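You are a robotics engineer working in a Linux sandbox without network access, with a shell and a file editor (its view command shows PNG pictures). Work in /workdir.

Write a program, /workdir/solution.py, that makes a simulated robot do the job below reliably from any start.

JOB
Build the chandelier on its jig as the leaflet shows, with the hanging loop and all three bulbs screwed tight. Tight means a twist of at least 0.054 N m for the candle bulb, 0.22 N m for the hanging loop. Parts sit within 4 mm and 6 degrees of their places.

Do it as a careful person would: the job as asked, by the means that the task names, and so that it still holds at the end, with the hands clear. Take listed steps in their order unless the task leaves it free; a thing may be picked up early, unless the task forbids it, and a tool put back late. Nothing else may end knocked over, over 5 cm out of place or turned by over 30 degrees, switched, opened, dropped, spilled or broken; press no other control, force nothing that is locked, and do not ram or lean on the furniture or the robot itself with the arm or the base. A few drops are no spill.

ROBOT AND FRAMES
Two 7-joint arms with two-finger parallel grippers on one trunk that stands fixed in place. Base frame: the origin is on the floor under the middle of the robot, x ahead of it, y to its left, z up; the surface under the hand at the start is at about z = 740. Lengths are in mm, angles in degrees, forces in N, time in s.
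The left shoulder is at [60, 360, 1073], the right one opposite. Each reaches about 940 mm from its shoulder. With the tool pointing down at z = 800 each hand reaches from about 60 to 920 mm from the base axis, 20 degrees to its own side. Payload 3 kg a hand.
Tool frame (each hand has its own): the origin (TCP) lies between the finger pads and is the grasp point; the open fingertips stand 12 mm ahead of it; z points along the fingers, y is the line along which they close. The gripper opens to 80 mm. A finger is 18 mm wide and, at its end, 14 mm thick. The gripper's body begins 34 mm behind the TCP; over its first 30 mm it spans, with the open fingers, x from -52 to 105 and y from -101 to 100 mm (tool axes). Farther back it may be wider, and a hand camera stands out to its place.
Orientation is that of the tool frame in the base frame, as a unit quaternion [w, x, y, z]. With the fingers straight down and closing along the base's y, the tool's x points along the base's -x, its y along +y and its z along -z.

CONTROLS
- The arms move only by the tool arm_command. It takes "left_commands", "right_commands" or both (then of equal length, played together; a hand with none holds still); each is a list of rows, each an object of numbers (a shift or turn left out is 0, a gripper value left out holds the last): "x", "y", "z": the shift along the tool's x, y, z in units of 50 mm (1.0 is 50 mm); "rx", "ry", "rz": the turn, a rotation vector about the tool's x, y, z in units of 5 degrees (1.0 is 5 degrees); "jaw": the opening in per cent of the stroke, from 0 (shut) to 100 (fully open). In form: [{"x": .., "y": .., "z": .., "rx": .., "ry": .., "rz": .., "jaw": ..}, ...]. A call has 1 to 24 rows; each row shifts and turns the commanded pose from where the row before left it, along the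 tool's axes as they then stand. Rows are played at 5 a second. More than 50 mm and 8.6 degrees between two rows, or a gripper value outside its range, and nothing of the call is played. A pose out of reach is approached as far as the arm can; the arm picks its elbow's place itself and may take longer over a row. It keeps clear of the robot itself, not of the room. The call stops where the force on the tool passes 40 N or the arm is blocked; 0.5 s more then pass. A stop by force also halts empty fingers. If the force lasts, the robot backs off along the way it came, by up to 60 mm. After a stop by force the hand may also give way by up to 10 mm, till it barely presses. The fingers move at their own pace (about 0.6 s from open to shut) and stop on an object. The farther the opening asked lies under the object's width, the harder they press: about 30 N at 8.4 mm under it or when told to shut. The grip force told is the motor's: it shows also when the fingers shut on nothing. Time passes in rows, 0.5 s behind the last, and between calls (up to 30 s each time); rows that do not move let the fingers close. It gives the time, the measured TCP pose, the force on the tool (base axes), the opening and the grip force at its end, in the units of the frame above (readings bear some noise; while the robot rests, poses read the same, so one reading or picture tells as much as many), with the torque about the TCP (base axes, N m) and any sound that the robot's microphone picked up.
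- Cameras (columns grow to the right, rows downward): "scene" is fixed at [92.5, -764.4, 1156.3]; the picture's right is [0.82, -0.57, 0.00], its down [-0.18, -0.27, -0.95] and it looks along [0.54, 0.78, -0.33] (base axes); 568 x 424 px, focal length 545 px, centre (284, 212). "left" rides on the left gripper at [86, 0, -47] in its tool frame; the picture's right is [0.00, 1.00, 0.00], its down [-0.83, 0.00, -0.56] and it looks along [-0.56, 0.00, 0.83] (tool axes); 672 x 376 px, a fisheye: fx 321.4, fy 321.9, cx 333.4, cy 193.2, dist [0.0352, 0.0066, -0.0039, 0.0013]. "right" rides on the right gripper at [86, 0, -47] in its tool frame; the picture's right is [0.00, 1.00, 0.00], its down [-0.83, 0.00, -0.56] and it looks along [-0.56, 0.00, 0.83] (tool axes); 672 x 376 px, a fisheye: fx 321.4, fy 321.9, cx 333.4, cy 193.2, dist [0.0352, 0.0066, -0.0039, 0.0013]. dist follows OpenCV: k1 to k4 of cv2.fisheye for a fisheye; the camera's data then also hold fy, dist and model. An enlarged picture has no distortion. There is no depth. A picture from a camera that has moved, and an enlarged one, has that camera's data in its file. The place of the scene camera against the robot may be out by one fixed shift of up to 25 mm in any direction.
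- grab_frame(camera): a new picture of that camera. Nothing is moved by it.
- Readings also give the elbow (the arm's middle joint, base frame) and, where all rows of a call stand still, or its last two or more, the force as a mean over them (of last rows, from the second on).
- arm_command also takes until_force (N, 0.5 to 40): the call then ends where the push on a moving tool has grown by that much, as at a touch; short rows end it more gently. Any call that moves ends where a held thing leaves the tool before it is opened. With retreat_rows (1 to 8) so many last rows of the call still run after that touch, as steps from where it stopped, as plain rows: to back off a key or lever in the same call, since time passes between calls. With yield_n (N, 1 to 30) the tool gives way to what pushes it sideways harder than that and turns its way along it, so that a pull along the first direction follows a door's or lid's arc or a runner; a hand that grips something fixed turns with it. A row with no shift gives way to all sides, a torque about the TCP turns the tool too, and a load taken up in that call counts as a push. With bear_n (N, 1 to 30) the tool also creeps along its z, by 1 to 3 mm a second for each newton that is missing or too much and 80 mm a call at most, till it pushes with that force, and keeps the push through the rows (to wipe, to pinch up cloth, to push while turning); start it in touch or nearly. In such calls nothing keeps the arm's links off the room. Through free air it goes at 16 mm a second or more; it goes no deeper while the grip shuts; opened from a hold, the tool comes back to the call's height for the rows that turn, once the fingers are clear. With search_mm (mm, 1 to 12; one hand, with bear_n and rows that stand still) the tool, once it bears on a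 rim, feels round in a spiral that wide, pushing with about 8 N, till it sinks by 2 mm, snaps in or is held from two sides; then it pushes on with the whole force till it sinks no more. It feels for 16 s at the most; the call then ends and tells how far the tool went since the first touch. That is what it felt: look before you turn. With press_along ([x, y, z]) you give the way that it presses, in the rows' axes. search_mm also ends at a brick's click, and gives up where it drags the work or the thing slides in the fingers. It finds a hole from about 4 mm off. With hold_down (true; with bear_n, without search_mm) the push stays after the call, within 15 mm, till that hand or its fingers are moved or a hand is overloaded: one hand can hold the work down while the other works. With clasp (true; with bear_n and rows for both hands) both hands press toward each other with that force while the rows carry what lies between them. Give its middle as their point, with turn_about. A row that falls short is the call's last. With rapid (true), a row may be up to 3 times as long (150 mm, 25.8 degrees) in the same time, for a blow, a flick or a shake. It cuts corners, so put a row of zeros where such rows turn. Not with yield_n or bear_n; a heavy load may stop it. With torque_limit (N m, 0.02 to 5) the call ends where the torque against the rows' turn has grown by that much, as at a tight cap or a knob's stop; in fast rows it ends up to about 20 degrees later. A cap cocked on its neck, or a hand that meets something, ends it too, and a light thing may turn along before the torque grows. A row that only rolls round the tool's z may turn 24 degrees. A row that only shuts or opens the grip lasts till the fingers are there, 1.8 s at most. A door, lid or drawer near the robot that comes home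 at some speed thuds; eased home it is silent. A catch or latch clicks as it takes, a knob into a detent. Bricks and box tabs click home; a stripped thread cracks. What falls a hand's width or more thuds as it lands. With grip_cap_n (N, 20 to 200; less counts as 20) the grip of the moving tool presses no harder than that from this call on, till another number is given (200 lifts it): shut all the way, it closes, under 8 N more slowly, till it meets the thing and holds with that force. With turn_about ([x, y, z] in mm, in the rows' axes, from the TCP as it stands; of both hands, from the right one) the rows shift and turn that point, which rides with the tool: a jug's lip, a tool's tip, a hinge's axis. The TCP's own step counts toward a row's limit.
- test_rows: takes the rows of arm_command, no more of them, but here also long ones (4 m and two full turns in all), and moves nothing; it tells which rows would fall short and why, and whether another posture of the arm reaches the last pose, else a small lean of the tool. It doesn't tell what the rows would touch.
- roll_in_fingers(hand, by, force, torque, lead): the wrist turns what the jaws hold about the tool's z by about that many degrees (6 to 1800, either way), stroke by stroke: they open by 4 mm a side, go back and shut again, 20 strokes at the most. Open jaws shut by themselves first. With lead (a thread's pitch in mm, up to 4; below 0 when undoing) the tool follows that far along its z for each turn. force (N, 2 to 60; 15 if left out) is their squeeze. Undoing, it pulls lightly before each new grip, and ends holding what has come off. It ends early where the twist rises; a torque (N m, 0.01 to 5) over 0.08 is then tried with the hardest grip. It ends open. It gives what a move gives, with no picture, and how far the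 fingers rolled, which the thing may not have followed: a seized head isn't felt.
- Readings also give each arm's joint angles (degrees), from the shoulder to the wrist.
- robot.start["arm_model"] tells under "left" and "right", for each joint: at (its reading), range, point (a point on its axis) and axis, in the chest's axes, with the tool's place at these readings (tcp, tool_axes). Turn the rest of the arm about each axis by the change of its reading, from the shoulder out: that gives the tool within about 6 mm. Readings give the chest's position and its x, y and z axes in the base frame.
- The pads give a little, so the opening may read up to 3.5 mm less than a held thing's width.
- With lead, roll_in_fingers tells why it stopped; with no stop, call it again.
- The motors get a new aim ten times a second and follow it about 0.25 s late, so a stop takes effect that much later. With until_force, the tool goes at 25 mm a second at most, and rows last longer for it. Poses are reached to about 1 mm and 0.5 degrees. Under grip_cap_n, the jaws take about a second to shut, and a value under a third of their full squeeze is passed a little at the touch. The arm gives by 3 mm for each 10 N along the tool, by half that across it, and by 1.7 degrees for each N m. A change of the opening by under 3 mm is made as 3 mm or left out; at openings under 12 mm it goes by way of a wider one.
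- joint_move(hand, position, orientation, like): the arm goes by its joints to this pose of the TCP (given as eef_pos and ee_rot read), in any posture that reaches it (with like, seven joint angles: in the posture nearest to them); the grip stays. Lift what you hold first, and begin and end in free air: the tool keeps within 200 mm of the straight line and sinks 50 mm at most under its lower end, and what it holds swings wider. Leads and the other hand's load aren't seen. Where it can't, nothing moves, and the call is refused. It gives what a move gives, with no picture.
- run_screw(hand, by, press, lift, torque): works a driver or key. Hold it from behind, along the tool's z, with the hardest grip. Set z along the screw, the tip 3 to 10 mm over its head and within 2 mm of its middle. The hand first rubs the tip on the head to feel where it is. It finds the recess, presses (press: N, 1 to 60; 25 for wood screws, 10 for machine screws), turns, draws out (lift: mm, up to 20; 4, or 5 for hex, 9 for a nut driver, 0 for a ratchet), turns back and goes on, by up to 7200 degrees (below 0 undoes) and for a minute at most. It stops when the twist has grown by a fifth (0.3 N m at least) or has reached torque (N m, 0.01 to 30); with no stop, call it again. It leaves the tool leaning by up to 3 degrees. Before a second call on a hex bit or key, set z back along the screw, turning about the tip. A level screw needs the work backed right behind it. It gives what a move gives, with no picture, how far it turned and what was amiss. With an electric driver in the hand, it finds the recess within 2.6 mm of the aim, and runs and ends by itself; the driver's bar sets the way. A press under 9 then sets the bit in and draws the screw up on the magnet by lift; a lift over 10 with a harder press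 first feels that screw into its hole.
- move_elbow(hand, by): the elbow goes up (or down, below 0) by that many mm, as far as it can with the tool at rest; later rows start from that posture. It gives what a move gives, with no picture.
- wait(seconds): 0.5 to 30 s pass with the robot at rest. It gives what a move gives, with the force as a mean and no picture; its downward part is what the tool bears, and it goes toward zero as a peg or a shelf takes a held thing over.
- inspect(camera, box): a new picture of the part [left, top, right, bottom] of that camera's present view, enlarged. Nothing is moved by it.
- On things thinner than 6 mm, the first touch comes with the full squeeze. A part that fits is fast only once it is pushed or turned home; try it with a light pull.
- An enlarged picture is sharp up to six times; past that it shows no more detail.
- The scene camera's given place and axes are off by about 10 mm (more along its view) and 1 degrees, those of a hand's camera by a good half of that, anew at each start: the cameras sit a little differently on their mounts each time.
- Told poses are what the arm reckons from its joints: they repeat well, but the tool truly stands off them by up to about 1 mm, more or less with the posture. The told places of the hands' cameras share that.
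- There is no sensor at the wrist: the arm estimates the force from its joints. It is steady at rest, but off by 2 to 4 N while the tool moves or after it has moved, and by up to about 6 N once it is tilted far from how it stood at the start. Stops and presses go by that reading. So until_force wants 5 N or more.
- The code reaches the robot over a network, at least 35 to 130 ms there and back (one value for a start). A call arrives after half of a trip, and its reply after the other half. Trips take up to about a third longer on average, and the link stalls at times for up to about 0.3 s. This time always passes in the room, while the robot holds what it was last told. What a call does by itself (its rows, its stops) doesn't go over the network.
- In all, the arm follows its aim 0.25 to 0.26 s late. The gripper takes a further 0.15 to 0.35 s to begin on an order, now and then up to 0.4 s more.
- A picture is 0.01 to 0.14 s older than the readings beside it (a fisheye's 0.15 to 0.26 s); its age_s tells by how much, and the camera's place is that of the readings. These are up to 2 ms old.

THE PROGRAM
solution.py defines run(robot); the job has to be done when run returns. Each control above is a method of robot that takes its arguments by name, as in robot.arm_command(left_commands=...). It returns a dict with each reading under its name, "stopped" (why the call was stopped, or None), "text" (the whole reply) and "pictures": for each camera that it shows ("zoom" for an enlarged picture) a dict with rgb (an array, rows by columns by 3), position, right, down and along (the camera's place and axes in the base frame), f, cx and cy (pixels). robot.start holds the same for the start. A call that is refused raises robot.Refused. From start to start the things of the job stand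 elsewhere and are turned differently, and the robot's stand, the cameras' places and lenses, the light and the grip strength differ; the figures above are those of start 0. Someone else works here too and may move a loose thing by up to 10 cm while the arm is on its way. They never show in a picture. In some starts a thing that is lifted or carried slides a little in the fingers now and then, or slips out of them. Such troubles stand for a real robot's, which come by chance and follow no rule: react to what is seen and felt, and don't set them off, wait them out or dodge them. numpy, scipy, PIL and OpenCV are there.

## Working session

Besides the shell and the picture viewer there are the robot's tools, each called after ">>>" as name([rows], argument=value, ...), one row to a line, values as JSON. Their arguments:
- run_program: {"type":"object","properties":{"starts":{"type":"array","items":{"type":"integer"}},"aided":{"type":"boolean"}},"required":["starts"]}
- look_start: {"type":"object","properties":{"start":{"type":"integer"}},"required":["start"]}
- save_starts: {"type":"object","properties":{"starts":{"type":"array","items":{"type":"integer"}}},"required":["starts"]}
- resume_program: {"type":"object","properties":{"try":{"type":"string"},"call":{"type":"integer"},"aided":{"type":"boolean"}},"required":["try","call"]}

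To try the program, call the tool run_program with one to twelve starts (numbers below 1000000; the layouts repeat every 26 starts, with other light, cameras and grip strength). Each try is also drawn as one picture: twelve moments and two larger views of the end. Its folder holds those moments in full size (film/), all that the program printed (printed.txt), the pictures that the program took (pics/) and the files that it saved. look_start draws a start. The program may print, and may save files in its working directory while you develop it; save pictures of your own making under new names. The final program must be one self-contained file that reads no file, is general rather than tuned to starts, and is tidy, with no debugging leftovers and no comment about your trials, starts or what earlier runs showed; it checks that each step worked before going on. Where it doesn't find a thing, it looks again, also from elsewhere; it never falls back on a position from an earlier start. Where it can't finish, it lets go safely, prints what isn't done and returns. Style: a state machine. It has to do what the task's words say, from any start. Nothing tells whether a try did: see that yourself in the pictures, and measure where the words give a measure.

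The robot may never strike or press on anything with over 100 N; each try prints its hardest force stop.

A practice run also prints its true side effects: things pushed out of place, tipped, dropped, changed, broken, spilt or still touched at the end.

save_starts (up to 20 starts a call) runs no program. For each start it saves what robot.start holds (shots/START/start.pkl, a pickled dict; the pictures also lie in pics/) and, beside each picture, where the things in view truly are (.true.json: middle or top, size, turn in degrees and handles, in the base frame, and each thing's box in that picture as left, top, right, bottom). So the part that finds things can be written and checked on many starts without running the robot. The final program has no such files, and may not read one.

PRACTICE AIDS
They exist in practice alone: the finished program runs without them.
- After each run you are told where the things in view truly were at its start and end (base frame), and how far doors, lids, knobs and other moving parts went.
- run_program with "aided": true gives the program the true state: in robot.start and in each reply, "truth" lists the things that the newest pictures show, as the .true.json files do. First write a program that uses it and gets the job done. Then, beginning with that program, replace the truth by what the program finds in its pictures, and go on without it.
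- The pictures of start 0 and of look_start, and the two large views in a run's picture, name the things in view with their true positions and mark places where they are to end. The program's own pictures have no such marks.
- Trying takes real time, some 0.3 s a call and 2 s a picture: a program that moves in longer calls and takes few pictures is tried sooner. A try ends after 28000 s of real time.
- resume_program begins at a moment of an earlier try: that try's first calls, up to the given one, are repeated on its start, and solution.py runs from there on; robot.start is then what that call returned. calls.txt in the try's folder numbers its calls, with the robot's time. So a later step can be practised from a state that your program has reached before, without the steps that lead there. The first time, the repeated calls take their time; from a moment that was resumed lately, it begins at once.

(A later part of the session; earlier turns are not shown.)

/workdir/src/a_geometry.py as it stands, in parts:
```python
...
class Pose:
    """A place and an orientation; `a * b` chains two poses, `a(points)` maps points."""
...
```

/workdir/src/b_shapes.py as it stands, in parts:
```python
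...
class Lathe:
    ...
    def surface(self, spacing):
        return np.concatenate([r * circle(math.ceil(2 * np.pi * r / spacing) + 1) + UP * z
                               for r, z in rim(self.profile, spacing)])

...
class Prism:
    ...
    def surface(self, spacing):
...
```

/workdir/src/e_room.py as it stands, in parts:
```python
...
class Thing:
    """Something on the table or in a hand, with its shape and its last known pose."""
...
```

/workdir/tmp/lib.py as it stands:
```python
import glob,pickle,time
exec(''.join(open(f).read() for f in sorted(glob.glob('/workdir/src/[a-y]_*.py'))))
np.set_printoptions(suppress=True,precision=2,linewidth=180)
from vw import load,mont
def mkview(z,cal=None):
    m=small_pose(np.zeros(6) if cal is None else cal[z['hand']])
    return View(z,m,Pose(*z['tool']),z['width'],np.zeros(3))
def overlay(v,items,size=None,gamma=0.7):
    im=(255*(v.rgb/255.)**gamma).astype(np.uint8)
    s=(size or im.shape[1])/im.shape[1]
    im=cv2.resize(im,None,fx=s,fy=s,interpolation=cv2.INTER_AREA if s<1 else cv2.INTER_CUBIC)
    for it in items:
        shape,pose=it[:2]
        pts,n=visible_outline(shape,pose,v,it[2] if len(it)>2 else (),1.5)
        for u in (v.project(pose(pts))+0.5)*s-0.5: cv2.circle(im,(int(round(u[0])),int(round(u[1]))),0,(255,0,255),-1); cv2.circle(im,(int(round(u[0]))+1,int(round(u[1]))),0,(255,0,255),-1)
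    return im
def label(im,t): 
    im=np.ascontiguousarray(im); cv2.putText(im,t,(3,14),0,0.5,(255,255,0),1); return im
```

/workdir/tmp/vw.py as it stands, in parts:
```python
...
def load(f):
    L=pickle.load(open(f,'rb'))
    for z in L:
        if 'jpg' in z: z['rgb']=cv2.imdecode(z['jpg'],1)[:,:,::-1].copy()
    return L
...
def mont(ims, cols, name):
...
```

```bash
cd /workdir; cat src/h_handling.py; echo -------; cat tmp/x0.py; echo ------; cat tmp/dev.py; echo -----; cat tmp/x5.py; echo ----; cat tmp/show.py
```

```text
# ---------------------------------------------------------------------------------------------
# Handling parts
# ---------------------------------------------------------------------------------------------

# Where a part is held when it stands (top) and when it lies (side): height on its axis, width.
Hold = namedtuple("Hold", "height width")
TOP_HOLDS = {"arm": Hold(101, 17), "cover": Hold(33.5, 24), "column": Hold(71, 22),
             "collar": Hold(14, 36), "loop": Hold(33, 34), "cup": Hold(15, 60),
             "sleeve": Hold(42, 25), "bulb": Hold(42, 32), "shade": Hold(96, 54)}
SIDE_HOLDS = {"loop": Hold(7, 25), "bulb": Hold(6, 11), "column": Hold(30, 22),
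              "sleeve": Hold(14, 25), "shade": Hold(55, 54)}
AZIMUTHS = np.arange(0, 360, 10.0)

# A seat: the thing that takes a part, the part's pose on it, and how far it goes on once entered.
Seat = namedtuple("Seat", "host offset depth")


def opening_for(hold):
    return min(hold.width + 18, STROKE)


def sight(shop, arm, thing, spread, search=0.0, points=None):
    points = thing.surface(8) if points is None else points
    view = arm.zoom(points, 6 + search)
    frame = Pose(points.mean(0))
    fit = fit_shape(thing.shape, [view], thing.pose, spread, frame, shop.around(thing, view), search)
    return fit


def check_grip(shop, arm):
    part = arm.load
    part.pose = arm.pose * arm.grip
    view = arm.zoom(part.surface(8), 8)
    spread = [1.5, 0.7, 1.0, 1, 2, 3 if part.kind == "arm" else 0]
    fit = fit_shape(part.shape, [view], part.pose, spread, arm.pose, shop.around(part, view), 3)
    part.pose = fit.pose
    arm.grip = arm.pose.inverse() * fit.pose
    return fit


def pick(shop, arm, part, tool, hold):
    arm.jaw(opening_for(hold))
    above = part.surface(8)[:, 2].max() + 32 - tool.p[2]
    shop.travel(arm, tool.shifted(UP * above))
    lying = part.pose.axis[2] < 0.7
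    before = part.pose
    spread = [4, 4, 1, 5, 5, 8] if lying else [4, 4, 0.7, 0, 0, 2 if part.kind == "arm" else 0]
    part.pose = sight(shop, arm, part, spread, 8).pose
    point = vec(0, 0, hold.height)
    swing = bearing(part.pose.axis) - bearing(before.axis) if lying else 0
    tool = Pose(tool.p + part.pose(point) - before(point), rot_z(swing) @ tool.R)
    tool.p[2] = max(tool.p[2], TABLE + 13.5)
    arm.move(tool.shifted(UP * (above - 10)))
    if arm.feel(tool, shift=5, until_force=8):
        raise StepFailed("blocked")
    arm.jaw(0)
    arm.load, arm.grip = part, arm.pose.inverse() * part.pose
    arm.grip.p[1] -= arm.grip(point)[1]
    arm.move(arm.aim.shifted(UP * 35), shift=12)


def release(shop, arm, width, rise):
    arm.load.pose = arm.pose * arm.grip
    arm.jaw(width)
    arm.load = arm.grip = None
    arm.move(arm.aim.shifted(UP * rise), shift=20)


def holding_at(arm, goal, tool):
    """The tool pose nearest to `tool` that puts the held part at the goal."""
    if arm.load.kind != "arm":
        now = tool * arm.grip
        goal = Pose(goal.p, aligning(now.axis, goal.axis) @ now.R)
    return goal * arm.grip.inverse()


def home_in(arm, tool, way, heights):
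    """Nears the tool pose from above in steps that each take out the error of the last."""
    for height in heights:
        target = tool.shifted(way * height)
        arm.feel(Pose(arm.aim.p + target.p - arm.pose.p, target.R @ arm.pose.R.T @ arm.aim.R),
                 shift=12)


def taking_pose(giver, tilt):
    """The other hand's pose, in the giver's frame, that takes the held part by its top."""
    along = -giver.grip.axis
    side = across(UP, along)
    rotation = np.c_[side, np.cross(along, side), along] @ rot_y(tilt)
    return Pose(giver.grip((0, 0, TOP_HOLDS[giver.load.kind].height)), rotation)


def hand_over(shop, giver, tilt, place):
    taker, part = shop.other(giver), giver.load
    hold = TOP_HOLDS[part.kind]
    taking = taking_pose(giver, tilt)
    down, apart = unit(UP + taking.axis), unit(taking.axis - UP)
    outward = heading(90 * giver.side)
    rotation = np.c_[-UP, outward, np.cross(-UP, outward)] @ np.array([down, apart, np.cross(down, apart)])
    offer = Pose(place, rotation)
    taker.jaw(opening_for(hold))
    shop.travel(giver, offer)
    part.pose = giver.pose * giver.grip
    tool = giver.pose * taking
    back = part.pose.axis
    taker.parked = False
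    way = next(routes(taker, tool.shifted(back * 130), shop.relief(), hand_surface(taker.width)))
    taker.move(*way, tool.shifted(back * 60), tool.shifted(back * 60), tool.shifted(back * 60))
    view = taker.zoom(part.surface(8), 10)
    hand = [(fingers(giver.width), giver.pose)]
    part.pose = fit_shape(part.shape, [view], part.pose, [2, 2, 2, 3, 3, 3], giver.pose, hand, 5).pose
    giver.grip = giver.pose.inverse() * part.pose
    tool = giver.pose * taking_pose(giver, tilt)
    taker.move(tool.shifted(back * 35))
    if taker.feel(tool, shift=5, until_force=8):
        raise StepFailed("blocked")
    taker.jaw(0)
    taker.load, taker.grip = part, taker.pose.inverse() * part.pose
    giver.jaw(giver.width + 16)
    giver.load = giver.grip = None
    giver.move(giver.aim.shifted(-giver.aim.axis * 90), shift=25)
    way = next(routes(giver, Pose((300, shop.hub.pose.p[1] + giver.side * 450, TABLE + 340), tool_rotation(180)),
                      shop.relief(), hand_surface(giver.width)))
    giver.move(*way)
    giver.parked = True
-------
SHAPES['stem']=Shape(STEM)
def bench(robot,state=None):
    robot=Spy(robot); robot.start=rd=dict(robot.start)
    if 'arm_model' not in rd or 'left' not in rd.get('pictures',{}):
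        s0=pickle.load(open('/workdir/shots/0/start.pkl','rb')); rd['arm_model']=s0['arm_model']; rd['pictures']=s0['pictures']
    s=Workshop(robot); s.robot=robot
    c=pickle.load(open('/workdir/tmp/cal0.pkl','rb'))
    for a in s.arms: a.mount=small_pose(c[a.name])
    T=lambda k,x,y:Thing(k,Pose((x,y,739.5)))
    s.t=dict(hub=T('hub',558,50),cover=T('cover',676,-363),column=T('column',374,-183),collar=T('collar',614,-80),
      cup0=T('cup',712,140),cup1=T('cup',594,505),cup2=T('cup',416,482),sleeve0=T('sleeve',559,208),sleeve1=T('sleeve',411,-19),sleeve2=T('sleeve',477,330),
      shade0=T('shade',758,26),shade1=T('shade',484,-97),shade2=T('shade',450,-208))
    for i in range(3): s.t['arm%d'%i]=Thing('arm',Pose((568,260+70*i,747.5),rot_z(180)))
    s.t['leaf']=Thing('leaf',Pose(),Shape(block((790,900),(180,540),(998,1000))))
    s.t['rack']=Thing('rack',Pose(),Shape(block((652,688),(235,425),(740,778))))
    R=rot_z(64)@rot_y(90); s.t['bulb0']=Thing('bulb',Pose(vec(419,96,756)-R[:,2]*32,R))
    if state:
        for k,(p,R) in pickle.load(open('/workdir/runs/'+state,'rb')).items():
            if k in s.t: s.t[k].pose=Pose(p,R)
            else: s.t[k]=Thing(k.rstrip('0123456789'),Pose(p,R))
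    s.things=list(s.t.values()); s.hub=s.t['hub']
    for a in s.arms: a.parked=abs(a.pose.p[1])>380 and a.pose.p[2]>1050
    return s
def save(s,name):
    pickle.dump({k:(t.pose.p,t.pose.R) for k,t in s.t.items()},open(name+'.pkl','wb')); log('== saved',name,'at call',COUNT[0])
def st(a,tag=''):
    log('  ',tag,a.name,a.pose.p,'F',a.read('force'),'M',a.readings[a.name+'_moment'],'w %.1f'%a.width,a.read('finger_force'),'t',a.readings['time'])
def tr(name):
    t=TRUTH.get('now') or []
    t=t['things'] if isinstance(t,dict) else t
    log('   truth',[(x['centre'],x['yaw'],x['tilt']) for x in t if name in x['name']])
def best(s,a,poses,width,*without):
    c=s.relief(*without).crowding(a,poses,hand_surface(width)); i=int(np.argmin(c)); log('   best',i,c[i],'feasible',np.isfinite(c).sum()); assert np.isfinite(c[i]); return poses[i]
def top_pick(s,a,part,tilt=0,azs=AZIMUTHS):
    h=TOP_HOLDS[part.kind]
    pick(s,a,part,best(s,a,[Pose(part.pose((0,0,h.height)),tool_rotation(z,tilt)) for z in azs],opening_for(h),part),h); st(a,'picked '+part.kind)
def put(s,a,x,y):
    part=a.load; h=TOP_HOLDS[part.kind]; check_grip(s,a)
    tool=best(s,a,[Pose((x,y,739.5),rot_z(z))*a.grip.inverse() for z in AZIMUTHS],opening_for(h))
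    s.travel(a,tool.shifted(UP*12)); a.move(tool.shifted(UP*5),shift=5); log(a.feel(tool.shifted(-UP*5),shift=1.5,until_force=5)); st(a,'put'); release(s,a,opening_for(h),45)
def seat(s,a,S,azs=AZIMUTHS,screw=False):
    part=a.load; h=TOP_HOLDS[part.kind]; check_grip(s,a)
    goal=S.host.pose*S.offset
    poses=[goal*Pose(R=rot_z(z))*a.grip.inverse() for z in ([0] if part.kind=='arm' else azs)]
    surf=hand_surface(opening_for(h))
    drop=np.maximum(Relief(TABLE,[S.host.surface(2)]).lifts(a,poses,surf,3),0)
    poses=[p.shifted(UP*d) for p,d in zip(poses,drop)]
    c=s.relief(S.host).crowding(a,poses,surf)+drop*0.2; i=int(np.argmin(c)); tool=poses[i]; drop=drop[i]; log('   place',i,c[i],'drop',drop)
    s.travel(a,tool.shifted(UP*(S.depth-drop+(45 if part.kind in('cover','cup') else 25))))
    check_grip(s,a); tr(part.kind)
    rim=goal((-100,0,15+S.depth)) if part.kind=='arm' else goal((0,0,S.depth))
    pts=S.host.surface(5); pts=pts[np.linalg.norm(pts-rim,axis=1)<(70 if part.kind=='arm' else 45)]
    S.host.pose=sight(s,a,S.host,[2,2,0.5,0.3,0.3,1],3,pts).pose
    goal=S.host.pose*S.offset; tool=holding_at(a,goal,a.aim)
    home_in(a,tool,goal.axis,[S.depth+d for d in (14,8,3)]); log('   err',a.pose.p-tool.p-goal.axis*(S.depth+3)); 
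    a.zoom(np.array([rim]),20)
    if screw: return tool
    left=lambda:(a.pose.p-tool.p)[2]
    end=lambda:a.aim.shifted(-goal.axis*(left()-drop+(3 if drop==0 else 0)))
    r=a.feel(a.aim.shifted(-goal.axis*8),end(),shift=2.5,until_force=5); st(a,'in'); log('   left',left(),bool(r))
    if r and left()>S.depth-5:
        r=a.play([{}]*2,bear_n=5,search_mm=2.5); a.aim=a.pose; st(a,'search'); log('   left',left(),a.pose.p-tool.p,r)
    release(s,a,opening_for(h),45+drop); part.pose=Pose(goal.p,part.pose.R)
    sight(s,a,part,[1,1,3,1,1,1],5); tr(part.kind)
def run(robot):
    try: experiment(robot)
    except Exception: log(traceback.format_exc()); print('EXC')
def side_pick(s,a,part,tilt=0):
    h=SIDE_HOLDS[part.kind]
    pick(s,a,part,best(s,a,[Pose(np.maximum(part.pose((0,0,h.height)),(0,-999,753.5)),tool_rotation(bearing(-part.pose.axis),tilt))],opening_for(h),part),h); st(a,'picked '+part.kind)
def add_loop(s):
    s.t['loop']=Thing('loop',Pose((468.5,204.6,756.5),Rotation.from_matrix([[-0.28,-0.33,0.9],[-0.09,0.94,0.32],[-0.96,0.01,-0.29]]).as_matrix())); s.things.append(s.t['loop'])
------

# ---- development harness ----
import pickle, os, time, traceback, sys
np.set_printoptions(suppress=True, precision=1, linewidth=200)
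LOG = open('dev.txt', 'w') if __name__ != 'offline' else sys.stdout
def log(*a):
    print(*a, file=LOG); LOG.flush()
COUNT = [0]
TRUTH = {}
class Spy:
    def __init__(s, robot):
        s.r = robot; s.start = robot.start; s.Refused = robot.Refused; s.calls = open('calls_dev.txt', 'w')
    def __getattr__(s, name):
        def f(**k):
            t = time.time()
            try:
                r = getattr(s.r, name)(**k)
            except s.r.Refused as e:
                print('REFUSED', name, e, file=s.calls); s.calls.flush(); raise
            COUNT[0] += 1
            h = k.get('hand') or k.get('camera') or ('left' if 'left_commands' in k else 'right')
            o = {a: (len(b) if a.endswith('commands') else b) for a, b in k.items()}
            if h + '_eef_pos' in r and name not in ('inspect', 'grab_frame', 'test_rows'):
                print(COUNT[0], '%.1f' % r['time'], name, o, 'p', np.array(r[h + '_eef_pos']), 'F', np.array(r[h + '_force']), 'M', r[h + '_moment'], 'w', r[h + '_grip_width'], r[h + '_finger_force'], r['stopped'],
                      '|', ' '.join(l for l in r['text'].split('\n') if not l.startswith(('left_', 'right_', 'time', 'chest'))) [:400], '%.1fs' % (time.time() - t), file=s.calls)
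            else:
                print(COUNT[0], name, o, r['text'][:200].replace('\n', ' ') if name == 'test_rows' else '', '%.1fs' % (time.time() - t), file=s.calls)
            s.calls.flush()
            if r.get('truth') is not None: TRUTH['now'] = r['truth']
            return r
        return f
_view = Arm.view
def _keep(self, data):
    v = _view(self, data)
    z = dict(data, hand=self.name, tool=(v.tool.p, v.tool.R), width=self.width, bias=self.bias, mount=(self.mount.p, self.mount.R), truth=TRUTH.get('now'), n=COUNT[0])
    z['jpg'] = cv2.imencode('.png', z.pop('rgb')[:, :, ::-1])[1]
    os.makedirs('v', exist_ok=True) if False else None
    pickle.dump(z, open('v%04d.pkl' % COUNT[0], 'wb'))
    v.n = COUNT[0]
    return v
Arm.view = _keep
_fit = fit_shape
FITS = []
def fit_shape(shape, views, guess, spread, frame=None, others=(), search=0.0):
    f = _fit(shape, views, guess, spread, frame, others, search)
    name = next((k for k, s in SHAPES.items() if s is shape), '?')
    ns = [getattr(v, 'n', 0) for v in views]
    log('   fit', name, ns, 'at', f.pose.p, 'd', f.pose.p - guess.p, 'r', turn_of(f.pose.R @ guess.R.T), 'score %.2f' % f.score)
    FITS.append((name, ns, (guess.p, guess.R), (f.pose.p, f.pose.R), f.score))
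    pickle.dump(FITS, open('fits.pkl', 'wb'))
    return f
-----
def run(robot):
    try:
        s=Workshop(Spy(robot)); find_jig(s); log('jig',s.hub.pose.p); out={}
        for a in s.arms[::-1]:
            calibrate(s,a); log('CAL',a.name,a.mount.p,turn_of(a.mount.R).round(2).tolist(),a.bias,s.hub.pose.p,turn_of(s.hub.pose.R))
            V=overview(s,a); out[a.name]=[v.n for v in V]
            a.jaw(30); a.settle(); out[a.name+'f']=a.zoom(a.pose([(0,0,0)]),35).n; a.jaw(80)
        out['hub']=(s.hub.pose.p,s.hub.pose.R); pickle.dump(out,open('survey.pkl','wb')); log('done',s.arms[0].readings['time'])
    except Exception: log(traceback.format_exc()); print('EXC')
----
import sys
from lib import *
def loadv(run,n):
    z=pickle.load(open('/workdir/runs/%s/v%04d.pkl'%(run,n),'rb')); z['rgb']=cv2.imdecode(z['jpg'],1)[:,:,::-1].copy()
    v=View(z,Pose(*z['mount']),Pose(*z['tool']),z['width'],z.get('bias',np.zeros(3))); v.n=n; return v
SHAPES['hub']=Shape(HEXAGON,STEM); SHAPES['stem']=Shape(STEM)
def show(run,ns,cols=3,size=500,out='/workdir/tmp/a.png',fit=True):
    try: F=pickle.load(open('/workdir/runs/%s/fits.pkl'%run,'rb'))
    except Exception: F=[]
    ims=[]
    for n in ns:
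        v=loadv(run,n)
        items={}
        for f in F:
            if n in f[1] and f[0] in SHAPES and fit: items[(f[0],tuple((f[3][0]/15).round()))]=(SHAPES[f[0]],Pose(*f[3]))
        s=size*v.rgb.shape[1]/max(v.rgb.shape[:2])
        ims.append(label(overlay(v,list(items.values()),s),str(n)))
    mont(ims,cols,out)
if __name__=='__main__':
    a=sys.argv
    show(a[1],[int(x) for x in a[4:] if x!='-'],int(a[2]),int(a[3]),fit='-' not in a)
```

View /workdir/start0/pics/000_scene.png

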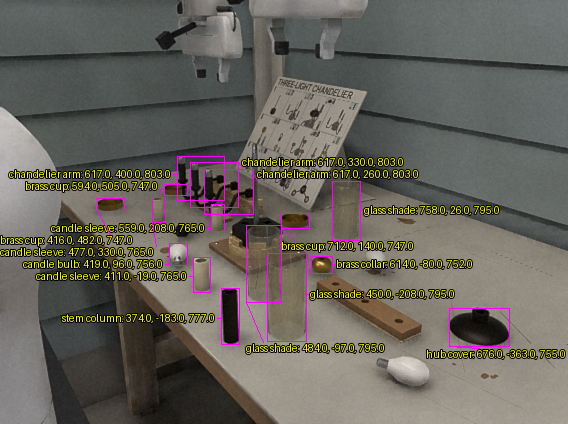

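```bash
cd /workdir; for f in x1 x2 x3 x4; do echo "== $f"; cat tmp/$f.py; done; echo; cat tmp/lib.py; cat tmp/sv.py; cat tmp/t8.py; ls runs
```

```text
== x1
def experiment(b):
    L,R=b.L,b.R
    b.travel(R,Pose((330,-430,1100),tool_rotation(180)))
    hub=b.t['hub']; V=[]
    for az,t in ((180,15),(90,15)):
        b.look(L,(560,50,830),300,az,t); V.append(L.zoom(hub.surface(10),12))
    hub.pose=fit_shape(hub.shape,V,hub.pose,[3,3,3,0,0,2],search=5).pose
    fit_shape(SHAPES['stem'],V,hub.pose,[3,3,3,0,0,0])
    for i,ang in ((0,0),(1,120)):
        arm=b.t['arm%d'%i]
        L.jaw(45)
        g=Pose(arm.pose((0,0,101)),tool_rotation(270 if i==0 else 90))
        b.travel(L,g.shifted(UP*70))
        v=L.zoom(arm.surface(10),10); tr('arm')
        arm.pose=fit_shape(arm.shape,[v],arm.pose,[3,3,1,0,0,2],search=5).pose
        g=Pose(arm.pose((0,0,101)),tool_rotation(270 if i==0 else 90))
        L.feel(g,shift=15); st(L,'down')
        L.jaw(0); st(L,'shut')
        G=L.pose.inverse()*arm.pose
        for k in range(3):
            log(L.feel(L.aim.shifted(UP*12),shift=4)); st(L,'lift')
        L.move(L.aim.shifted(UP*40),L.aim.shifted(UP*40),L.aim.shifted(UP*40)); st(L,'up')
        arm.pose=L.pose*G
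        v=L.zoom(arm.surface(10),10); tr('arm')
        v2=L.zoom(arm.pose(PEG.surface(5)),10)
        arm.pose=fit_shape(arm.shape,[v,v2],arm.pose,[1,1,1,2,2,3],frame=L.pose).pose
        G=L.pose.inverse()*arm.pose; L.load=(arm,G); log('G',G.p,turn_of(G.R))
        goal=hub.pose*Pose(R=rot_z(ang))*Pose((124,0,HUB_TOP-30))
        tool=goal*G.inverse()
        b.travel(L,tool.shifted(UP*40))
        arm.pose=L.pose*G
        v=L.zoom(np.vstack([arm.pose(PEG.surface(5)),goal(PEG.surface(5))]),10); L.frame(); tr('arm')
        for h in (28,22):
            L.feel(L.aim.shifted(tool.p+UP*h-L.pose.p),shift=5); st(L,'near'); log('   err',L.pose.p-tool.p,turn_of(L.pose.R@tool.R.T))
        v=L.zoom(goal(PEG.surface(5))+UP*10,10)
        log(L.feel(L.aim.shifted(-UP*28),shift=2,until_force=5)); st(L,'in'); log('   err',L.pose.p-tool.p,turn_of(L.pose.R@tool.R.T))
        v=L.zoom(goal(PEG.surface(5))+UP*10,10); L.frame(); tr('arm')
        if L.pose.p[2]-tool.p[2]>8:
            L.play([{}]*2,bear_n=4,search_mm=3); L.aim=L.pose; st(L,'search'); log('   err',L.pose.p-tool.p)
            v=L.zoom(goal(PEG.surface(5))+UP*10,10); tr('arm')
        L.jaw(45); st(L,'open'); L.load=None; arm.pose=goal
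        L.move(L.aim.shifted(UP*40),L.aim.shifted(UP*40)); v=L.zoom(arm.surface(10),10); tr('arm')
        arm.pose=fit_shape(arm.shape,[v],arm.pose,[1,1,3,1,1,1],search=5).pose
== x2
def experiment(robot):
    s=bench(robot,'019_start0/b.pkl'); L,R=s.arms; t=s.t; hub=s.hub; b=t['bulb0']; L.parked=False; R.parked=True
    b.pose=sight(s,L,b,[2,2,2,2,2,0],5).pose; tr('bulb')
    L.move(Pose(b.pose((0,0,42)),tool_rotation(180)),shift=15)
    for k in range(3):
        roll(L,by=720,force=15,torque=0.07,lead=2.5); L.zoom(b.surface(8),15); tr('bulb')
    L.jaw(0); ss(L,'shut')
    for k in range(14):
        twist(L,3,0); ss(L,'more'); 
        if k%3==2: L.zoom(b.surface(8),15); tr('bulb')
    L.jaw(50)
== x3
def experiment(robot):
    s=bench(robot,'012_start0/a.pkl'); L,R=s.arms; t=s.t; hub=s.hub
    for k in range(3):
        r=L.feel(L.aim.shifted(UP*12),shift=12); st(L,str(r)[:70]); L.zoom(t['arm2'].surface(8),10); tr('arm')
        if r: break
== x4
def twist(a,deg,pitch,swing=8,**k):
    n=math.ceil(abs(deg)/swing)
    rows=[dict(rz=deg/n/5,z=pitch*deg/360/n/50)]*n
    r=a.play(rows,**k); a.aim=a.pose if r else a.aim*Pose((0,0,pitch*deg/360),rot_z(deg)); return r
def ss(a,tag): log('  ',tag,'z %.1f az %.0f'%(a.pose.p[2],bearing(a.pose.R[:,0])),'F',a.read('force'),'Mz',a.read('moment')[2].item(),'w %.1f'%a.width)
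def explore(s,a,pitch,limit,strokes,opening,name):
    r=a.feel(a.aim.shifted(-UP*22),shift=1.5,until_force=5); ss(a,'touch %s'%bool(r)); a.zoom(a.load.surface(8),15); tr(name)
    a.feel(a.aim.shifted(-UP*1.0)); ss(a,'press')
    for k in range(strokes):
        done=0
        for j in range(2):
            r=twist(a,90,pitch,6,torque_limit=limit); ss(a,'turn %d %s'%(k,(r or '')[:90])); 
            if r: break
        if r:
            for j in range(4):
                twist(a,2,0); ss(a,'more')
            break
        if k==0:
            a.feel(a.aim.shifted(UP*2.5)); ss(a,'pull'); a.feel(a.aim.shifted(-UP*2.5)); ss(a,'back')
        a.jaw(opening); ss(a,'open'); a.zoom(a.load.surface(8),15); tr(name)
        twist(a,-180,0,23); a.jaw(0); ss(a,'shut')
    a.zoom(a.load.surface(8),15); tr(name)
    release(s,a,opening,60); a.zoom(np.array([a.pose.p-UP*90]),40); tr(name)
def roll(a,**k):
    r=a.call('roll_in_fingers',hand=a.name,**k); a.aim=a.pose; ss(a,'roll %s'%k); log('    ',r['time'],r['stopped'],'|',[l for l in r['text'].split('\n') if not l.startswith(('left_','right_','time','chest'))])

import glob,pickle,time
exec(''.join(open(f).read() for f in sorted(glob.glob('/workdir/src/[a-y]_*.py'))))
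np.set_printoptions(suppress=True,precision=2,linewidth=180)
from vw import load,mont
def mkview(z,cal=None):
    m=small_pose(np.zeros(6) if cal is None else cal[z['hand']])
    return View(z,m,Pose(*z['tool']),z['width'],np.zeros(3))
def overlay(v,items,size=None,gamma=0.7):
    im=(255*(v.rgb/255.)**gamma).astype(np.uint8)
    s=(size or im.shape[1])/im.shape[1]
    im=cv2.resize(im,None,fx=s,fy=s,interpolation=cv2.INTER_AREA if s<1 else cv2.INTER_CUBIC)
    for it in items:
        shape,pose=it[:2]
        pts,n=visible_outline(shape,pose,v,it[2] if len(it)>2 else (),1.5)
        for u in (v.project(pose(pts))+0.5)*s-0.5: cv2.circle(im,(int(round(u[0])),int(round(u[1]))),0,(255,0,255),-1); cv2.circle(im,(int(round(u[0]))+1,int(round(u[1]))),0,(255,0,255),-1)
    return im
def label(im,t): 
    im=np.ascontiguousarray(im); cv2.putText(im,t,(3,14),0,0.5,(255,255,0),1); return im
from show import *
import json
NAMES={'chandelier arm':'arm','brass cup':'cup','candle sleeve':'sleeve','glass shade':'shade','hub cover':'cover','stem column':'column','brass collar':'collar','candle bulb':'bulb'}
def truth(s):
    T={}
    for f in glob.glob('/workdir/shots/%d/pics/*.true.json'%(s%26)):
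        for t in json.load(open(f))['things']: T[(NAMES[t['name']],tuple(t['centre']))]=t
    return [(k[0],np.array(k[1]),t) for k,t in T.items()]
def survey(s,r='021'):
    run='%s_start%d'%(r,s); o=pickle.load(open('/workdir/runs/%s/survey.pkl'%run,'rb'))
    return [loadv(run,n) for h in HANDS for n in o[h]],Pose(*o['hub'])
SS=(0,1,3,5,7,13,15,16,20,21,22)
def tint(v):
    lin=np.log(cv2.GaussianBlur(v.rgb.astype(np.float32),(0,0),1.5)+6)
    small=cv2.resize(v.rgb,None,fx=0.25,fy=0.25,interpolation=cv2.INTER_AREA)
    bg=np.log(cv2.resize(cv2.medianBlur(small,31),v.rgb.shape[1::-1]).astype(np.float32)+6)
    d=lin-bg
    return np.dstack([d[...,1],d[...,1]-d[...,2],d[...,0]-d[...,1]])
if __name__=='__main__':
    F={}
    for s in SS:
        V,hub=survey(s); Ts=[tint(v) for v in V]
        if s==16: mont([np.clip(128+t*[150,500,500],0,255).astype(np.uint8) for t in Ts[6:12]],2,'a.png')
        tt=[(k,c+([18,0,-4] if k=='cup' else [25,0,-5] if k=='cover' else 0)) for k,c,t in truth(s) if k!='arm']+[('strip',hub.p+(20,-245,15))]+[('table',hub.p+(np.random.uniform(-200,300),np.random.uniform(-500,100),0)) for _ in range(20)]
        for k,c in tt:
            x=[sample(t,v.project(c[None]))[0] for v,t in zip(V,Ts) if v.shows(v.project(c),10) and flat_distance(c,v.pose.p)<480]
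            if x: F.setdefault(k,[]).append(np.r_[np.median(x,0),len(x)])
    for k,x in F.items(): print(k,len(x),*np.percentile(x,[0,50,100] if k!='table' else [20,50,80],axis=0))
from sv import *
import sys
_r=refit; SC=[]
def refit(shop,thing,views,slack):
    f=_r(shop,thing,views,slack); SC.append((thing.kind,f.score)); return f
import lib; lib.refit=refit
class Fake: start=pickle.load(open('../shots/0/start.pkl','rb'))
ims=[]
for s in [int(a) for a in sys.argv[1:]]:
    V,hub=survey(s); shop=Workshop(Fake); shop.hub=Thing('hub',hub); shop.things=[shop.hub]; t=time.time(); SC.clear()
    miss=take_stock(shop,V,False); err=[]
    for k,c,_ in truth(s):
        d=min([flat_distance(c,x.pose(x.shape.middle)) for x in shop.of_kind(k)]+[999]); err.append(d)
        if d>5: print('   BAD',k,c,d)
    print(s,'missing',miss,'maxerr %.1f'%max(err),'%.0fs'%(time.time()-t),' '.join(k+':'+','.join('%d'%(100*x) for x in sorted([x for kk,x in SC if kk==k])[::-1]) for k in LOOKS))
    pickle.dump([(t.kind,t.pose.p,t.pose.R) for t in shop.things],open('stock%d.pkl'%s,'wb'))
    ims+=[overlay(V[i],[(t.shape,t.pose) for t in shop.things],760) for i in (0,8)]
mont(ims[:8],2,'a%s.png'%sys.argv[1])
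002_start1
004_start0
005_start0
006_start0
007_start0
007_start13
007_start21
008_start0
008_start10
009_start0
010_start0
011_start0
012_start0
013_start0
014_start0
015_start0
016_start0
017_start0
018_start0
019_start0
020_start0
021_start0
021_start1
021_start10
021_start13
021_start15
021_start16
021_start20
021_start21
021_start22
021_start3
021_start5
021_start7
```

```bash
cd /workdir; ls -t runs | head -30 | tr '\n' ' '; echo; for r in $(ls -d runs/01[5-9]* runs/020* 2>/dev/null); do echo "== $r"; tail -25 $r/calls_dev.txt 2>/dev/null | cut -c1-260; done | tail -70
```

```text
021_start7 021_start16 021_start22 021_start15 021_start0 021_start20 021_start1 021_start13 021_start21 021_start3 021_start5 021_start10 020_start0 019_start0 018_start0 017_start0 016_start0 015_start0 014_start0 013_start0 012_start0 011_start0 010_start0 009_start0 008_start0 008_start10 007_start0 007_start13 007_start21 006_start0 
81 inspect {'camera': 'right', 'box': [299, 245, 414, 360]}  1.1s
82 270.8 arm_command {'right_commands': 18, 'until_force': 5} p [558.6  50.6 929.8] F [0.8 0.9 1.8] M [-0.07, -0.11, 0.09] w 35.1 29.9 stopped in row 18 (right hand): the force on the tool changed by as much as was asked; the commanded pose now lies on the row
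83 272.0 arm_command {'right_commands': 1} p [558.6  50.6 929.8] F [0.4 1.5 1.3] M [-0.07, -0.09, 0.09] w 54.2 0.1 None | right joints allow a turn about the tool's z of: [50.0, -310.0] 2.1s
84 273.2 arm_command {'right_commands': 3} p [557.5  50.6 975. ] F [0.4 1.  1.4] M [-0.05, -0.06, 0.03] w 54.2 0.2 None | right joints allow a turn about the tool's z of: [50.0, -310.0] 1.6s
85 inspect {'camera': 'right', 'box': [283, 172, 425, 308]}  1.1s
86 274.6 arm_command {'left_commands': 1} p [ 298.6  499.2 1079.6] F [-0.4  3.   1.9] M [-0.24, -0.15, -0.03] w 43.4 0.1 None | left joints allow a turn about the tool's z of: [230.0, -200.0] 1.1s
87 test_rows {'right_commands': 24} every row is in reach 0.2s
88 280.2 arm_command {'right_commands': 24} p [ 298.2 -400.1 1078.1] F [-0.7  1.2 -1.1] M [-0.05, -0.25, -0.16] w 54.2 0.1 None | right joints allow a turn about the tool's z of: [180.0, -250.0] 4.9s
89 281.0 arm_command {'right_commands': 1} p [ 298.3 -400.1 1078.1] F [-0.6  1.3 -1.1] M [-0.06, -0.24, -0.15] w 54.2 0.0 None | right joints allow a turn about the tool's z of: [180.0, -250.0] 0.7s
90 test_rows {'left_commands': 17} every row is in reach 0.2s
91 285.6 arm_command {'left_commands': 20} p [475.4 208.8 845.2] F [-1.3  0.6  0. ] M [0.14, 0.0, 0.01] w 37.9 0.0 stopped in row 19 (left hand): the force on the tool passed its limit at 74 N (the readings are from after the stop); the commanded pose is now t
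== runs/018_start0
1 272.0 arm_command {'left_commands': 1} p [ 298.8  499.1 1078.7] F [-2.1  0.7  0.5] M [-0.15, -0.16, -0.03] w 70.4 0.0 None | left joints allow a turn about the tool's z of: [230.0, -200.0] 0.8s
2 test_rows {'right_commands': 24} every row is in reach 0.2s
3 277.6 arm_command {'right_commands': 24} p [ 299.5 -399.8 1077.5] F [0.1 0.4 0.6] M [0.1, -0.04, -0.02] w 53.9 0.0 None | right joints allow a turn about the tool's z of: [180.0, -250.0] 3.2s
4 278.4 arm_command {'right_commands': 1} p [ 299.5 -399.8 1077.5] F [0.1 0.4 0.7] M [0.1, -0.03, -0.02] w 53.9 0.1 None | right joints allow a turn about the tool's z of: [180.0, -250.0] 0.7s
5 test_rows {'left_commands': 17} every row is in reach 0.2s
6 283.1 arm_command {'left_commands': 18} p [493.2 214.  821.8] F [-1.7  1.1  2. ] M [-0.26, -0.17, -0.13] w 70.4 0.0 stopped in row 18 (left hand): the force on the tool passed its limit at 40 N (the readings are from after the stop); the commanded pose is no
== runs/019_start0
21 34.3 arm_command {'right_commands': 4} p [ 339.7   -5.  1021.4] F [-2.8  1.9 -0.9] M [0.08, -0.22, -0.14] w 25.6 0.0 None | right joints allow a turn about the tool's z of: [220.0, -210.0] 2.3s
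22 38.8 arm_command {'right_commands': 19} p [ 299.4 -399.4 1079.7] F [ 0.5  1.3 -0.3] M [-0.11, -0.03, -0.05] w 25.6 0.1 None | right joints allow a turn about the tool's z of: [100.0, -250.0] 5.4s
23 inspect {'camera': 'left', 'box': [245, 206, 420, 376]}  1.5s
24 inspect {'camera': 'left', 'box': [242, 206, 417, 376]}  1.2s
25 test_rows {'left_commands': 13} every row is in reach 0.6s
26 44.9 arm_command {'left_commands': 24} p [567.5 261.  924.2] F [-2.8  1.3  0.8] M [-0.19, -0.36, -0.09] w 30.7 30.1 None | left joints allow a turn about the tool's z of: [290.0, -40.0] 10.2s
27 46.2 arm_command {'left_commands': 3} p [567.5 260.9 924.3] F [-2.8  1.4  0.9] M [-0.2, -0.36, -0.09] w 30.7 30.3 None | left joints allow a turn about the tool's z of: [290.0, -40.0] 2.0s
28 inspect {'camera': 'left', 'box': [242, 206, 417, 376]}  1.3s
29 inspect {'camera': 'left', 'box': [292, 121, 369, 232]}  1.5s
30 47.7 arm_command {'left_commands': 1} p [568.3 261.6 913.8] F [-0.8 -0.3 -0.3] M [0.04, -0.06, 0.03] w 30.7 30.4 None | left joints allow a turn about the tool's z of: [290.0, -40.0] 1.0s
31 48.6 arm_command {'left_commands': 1} p [569.9 260.5 906.9] F [0.5 2.1 1.5] M [-0.1, 0.14, 0.0] w 30.7 30.6 None | left joints allow a turn about the tool's z of: [290.0, -80.0] 0.8s
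32 49.4 arm_command {'left_commands': 1} p [568.9 260.9 902.3] F [-0.8  4.   0.6] M [-0.37, -0.03, 0.04] w 30.7 29.6 None | left joints allow a turn about the tool's z of: [290.0, -80.0] 0.8s
33 inspect {'camera': 'left', 'box': [281, 178, 389, 286]}  1.2s
34 51.7 arm_command {'left_commands': 15, 'until_force': 5} p [569.4 261.3 893.9] F [-2.7  0.8  2.4] M [-0.07, -0.34, 0.0] w 30.7 30.3 stopped in row 7 (left hand): the force on the tool changed by as much as was asked; the commanded pose now lies on the row's
35 inspect {'camera': 'left', 'box': [211, 241, 482, 376]}  1.3s
36 52.7 arm_command {'left_commands': 1} p [569.4 261.2 893.8] F [-3.4  1.   4.7] M [-0.06, -0.24, 0.01] w 30.7 29.9 None | left joints allow a turn about the tool's z of: [290.0, -80.0] 1.4s
37 55.8 arm_command {'left_commands': 15, 'torque_limit': 0.08} p [569.  261.3 893.4] F [-1.8  0.8  0.3] M [-0.02, -0.27, -0.1] w 30.7 30.0 stopped in row 11 (left hand): the torque grew by the amount asked; the commanded pose is now the measured one | left jo
38 56.6 arm_command {'left_commands': 1} p [569.  261.2 893.4] F [-1.4  0.2  1.2] M [0.14, -0.19, -0.11] w 30.7 30.3 None | left joints allow a turn about the tool's z of: [240.0, -100.0] 1.4s
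39 57.4 arm_command {'left_commands': 1} p [569.  261.2 893.4] F [0.  0.4 1.1] M [0.04, 0.01, -0.08] w 30.7 29.7 None | left joints allow a turn about the tool's z of: [240.0, -130.0] 1.2s
40 58.2 arm_command {'left_commands': 1} p [569.2 261.7 893.4] F [-2.   0.8  1.5] M [0.05, -0.21, -0.09] w 30.7 29.7 None | left joints allow a turn about the tool's z of: [230.0, -130.0] 1.0s
41 59.1 arm_command {'left_commands': 1} p [569.2 261.6 893.4] F [-1.   1.5 -0.1] M [-0.02, -0.15, 0.07] w 30.7 29.6 None | left joints allow a turn about the tool's z of: [230.0, -140.0] 0.9s
42 inspect {'camera': 'left', 'box': [197, 240, 470, 376]}  1.1s
43 60.5 arm_command {'left_commands': 1} p [569.2 261.6 893.4] F [-0.8  1.6  0. ] M [-0.03, -0.15, 0.07] w 47.6 0.0 None | left joints allow a turn about the tool's z of: [230.0, -140.0] 0.8s
44 61.7 arm_command {'left_commands': 3} p [569.2 261.9 953.8] F [-1.1  0.1 -1.6] M [0.09, -0.08, -0.08] w 47.6 0.0 None | left joints allow a turn about the tool's z of: [230.0, -100.0] 0.4s
45 inspect {'camera': 'left', 'box': [251, 90, 415, 254]}  0.9s
== runs/020_start0
4 inspect {'camera': 'left', 'box': [214, 196, 442, 376]}  0.9s
5 144.7 roll_in_fingers {'hand': 'left', 'by': 720, 'force': 15, 'torque': 0.07, 'lead': 2.5} p [567.6 259.6 887.1] F [-1.1  1.  -0.6] M [-0.01, -0.16, 0.07] w 48.7 0.2 the twist at the wrist rose to the torque asked for | fingers rolled: 270.0 strokes: 4 stop
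6 inspect {'camera': 'left', 'box': [222, 190, 457, 376]}  0.9s
7 157.8 roll_in_fingers {'hand': 'left', 'by': 720, 'force': 15, 'torque': 0.07, 'lead': 2.5} p [567.6 260.  887. ] F [-1.4  0.5 -1.4] M [0.08, -0.19, -0.09] w 48.7 0.1 the twist at the wrist rose to the torque asked for | fingers rolled: 2.0 strokes: 2 stoppe
8 inspect {'camera': 'left', 'box': [221, 191, 456, 376]}  0.9s
9 159.8 arm_command {'left_commands': 1} p [567.5 260.  886.9] F [-0.7  0.3 -0.6] M [0.09, -0.14, -0.11] w 31.5 29.9 None | left joints allow a turn about the tool's z of: [200.0, -170.0] 0.9s
10 160.6 arm_command {'left_commands': 1} p [567.4 260.3 886.7] F [ 0.1  1.5 -0.1] M [0.14, -0.03, -0.02] w 31.5 30.1 None | left joints allow a turn about the tool's z of: [200.0, -170.0] 0.5s
11 161.4 arm_command {'left_commands': 1} p [567.4 260.4 886.6] F [ 0.1  1.  -1.1] M [0.13, -0.05, -0.08] w 31.5 30.4 None | left joints allow a turn about the tool's z of: [190.0, -170.0] 0.5s
12 162.3 arm_command {'left_commands': 1} p [567.6 260.7 886.8] F [-1.5  3.8 -1.7] M [0.17, -0.23, 0.15] w 31.5 30.1 None | left joints allow a turn about the tool's z of: [190.0, -170.0] 0.6s
13 inspect {'camera': 'left', 'box': [219, 194, 454, 376]}  0.9s
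14 163.3 arm_command {'left_commands': 1} p [567.9 260.8 887. ] F [-0.3  3.  -0.8] M [0.18, -0.32, 0.32] w 31.5 29.7 None | left joints allow a turn about the tool's z of: [190.0, -180.0] 0.6s
15 164.2 arm_command {'left_commands': 1} p [567.8 260.8 886.5] F [0.  4.9 0.3] M [-0.25, -0.17, 0.37] w 31.4 30.1 None | left joints allow a turn about the tool's z of: [190.0, -180.0] 0.5s
16 165.1 arm_command {'left_commands': 1} p [567.7 260.1 886.5] F [0.5 2.5 0.6] M [-0.28, -0.13, 0.3] w 31.1 30.5 None | left joints allow a turn about the tool's z of: [180.0, -180.0] 0.6s
17 inspect {'camera': 'left', 'box': [218, 193, 454, 376]}  1.0s
18 166.1 arm_command {'left_commands': 1} p [567.8 260.3 886.4] F [ 0.4  2.3 -1. ] M [0.03, -0.16, 0.29] w 30.9 29.5 None | left joints allow a turn about the tool's z of: [180.0, -190.0] 0.6s
19 166.9 arm_command {'left_commands': 1} p [567.8 260.3 886.4] F [0.6 1.7 0. ] M [0.06, -0.11, 0.28] w 30.7 30.3 None | left joints allow a turn about the tool's z of: [180.0, -190.0] 0.6s
20 167.8 arm_command {'left_commands': 1} p [567.9 260.8 886.3] F [-0.5  3.4 -1.2] M [-0.07, -0.18, 0.4] w 30.7 30.1 None | left joints allow a turn about the tool's z of: [170.0, -190.0] 0.7s
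21 inspect {'camera': 'left', 'box': [218, 195, 452, 376]}  1.1s
22 168.8 arm_command {'left_commands': 1} p [567.8 261.4 886.4] F [ 0.5  2.9 -0.6] M [0.11, -0.14, 0.47] w 30.7 30.2 None | left joints allow a turn about the tool's z of: [170.0, -200.0] 0.6s
23 169.6 arm_command {'left_commands': 1} p [567.9 261.3 886.4] F [-0.6  2.3  0.3] M [0.07, -0.22, 0.54] w 30.8 29.9 None | left joints allow a turn about the tool's z of: [170.0, -200.0] 0.6s
24 170.4 arm_command {'left_commands': 1} p [568.  260.6 886.6] F [-0.1  4.6  0.1] M [-0.14, -0.32, 0.4] w 31.1 30.2 None | left joints allow a turn about the tool's z of: [160.0, -200.0] 0.5s
25 inspect {'camera': 'left', 'box': [216, 194, 452, 376]}  0.9s
26 171.4 arm_command {'left_commands': 1} p [568.  260.6 886.6] F [1.3 2.1 1.4] M [-0.03, -0.12, 0.53] w 31.2 30.1 None | left joints allow a turn about the tool's z of: [160.0, -200.0] 0.6s
27 172.3 arm_command {'left_commands': 1} p [567.9 260.6 886.7] F [ 1.9  3.2 -1.2] M [-0.17, 0.0, 0.4] w 31.2 29.9 None | left joints allow a turn about the tool's z of: [160.0, -210.0] 0.5s
28 173.5 arm_command {'left_commands': 1} p [567.3 259.5 886.6] F [-1.6  2.2 -0.1] M [-0.22, -0.07, -0.08] w 50.3 0.0 None | left joints allow a turn about the tool's z of: [160.0, -210.0] 0.6s
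```

```bash
cd /workdir/tmp; cat > top.py <<'E'
from lib import *
import sys
COL={'arm':(0,0,0),'cover':(60,60,60),'column':(0,0,200),'collar':(200,150,0),'loop':(200,0,0),'cup':(220,180,60),'sleeve':(0,160,0),'bulb':(255,0,255),'shade':(0,200,220),'hub':(120,80,40),'rack':(150,110,70),'strip':(170,130,90),'leaflet':(200,200,200)}
def topview(things,extra=(),scale=0.5,title=''):
    im=np.full((int(800*scale),int(1400*scale),3),255,np.uint8)
    def px(p): return (np.c_[(700-p[:,1]),(1000-p[:,0])]*scale).astype(int)
    for t in sorted(things,key=lambda t:t.kind not in('leaflet','rack','strip','hub')):
        u=px(t.surface(2.5)); ok=(u>=0).all(1)&(u<im.shape[1::-1]).all(1); im[u[ok,1],u[ok,0]]=COL.get(t.kind,(0,0,0))
    for c,col in extra:
        u=px(c); ok=(u>=0).all(1)&(u<im.shape[1::-1]).all(1); im[u[ok,1],u[ok,0]]=col
    cv2.putText(im,title,(3,14),0,0.5,(255,0,0),1)
    return im
def stock(s): return [Thing(k,Pose(p,R)) for k,p,R in pickle.load(open('/workdir/tmp/stock%d.pkl'%s,'rb'))]
if __name__=='__main__':
    mont([topview(stock(s),title=str(s)) for s in (0,3,5,7,15,16,20,21)],2,'a.png')
E
python3 top.py; ls /workdir/pics | head; ls /workdir/shots
```

```text
0
1
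10
11
12
13
14
15
16
17
18
19
2
20
21
22
23
24
25
3
4
5
6
7
8
9
```

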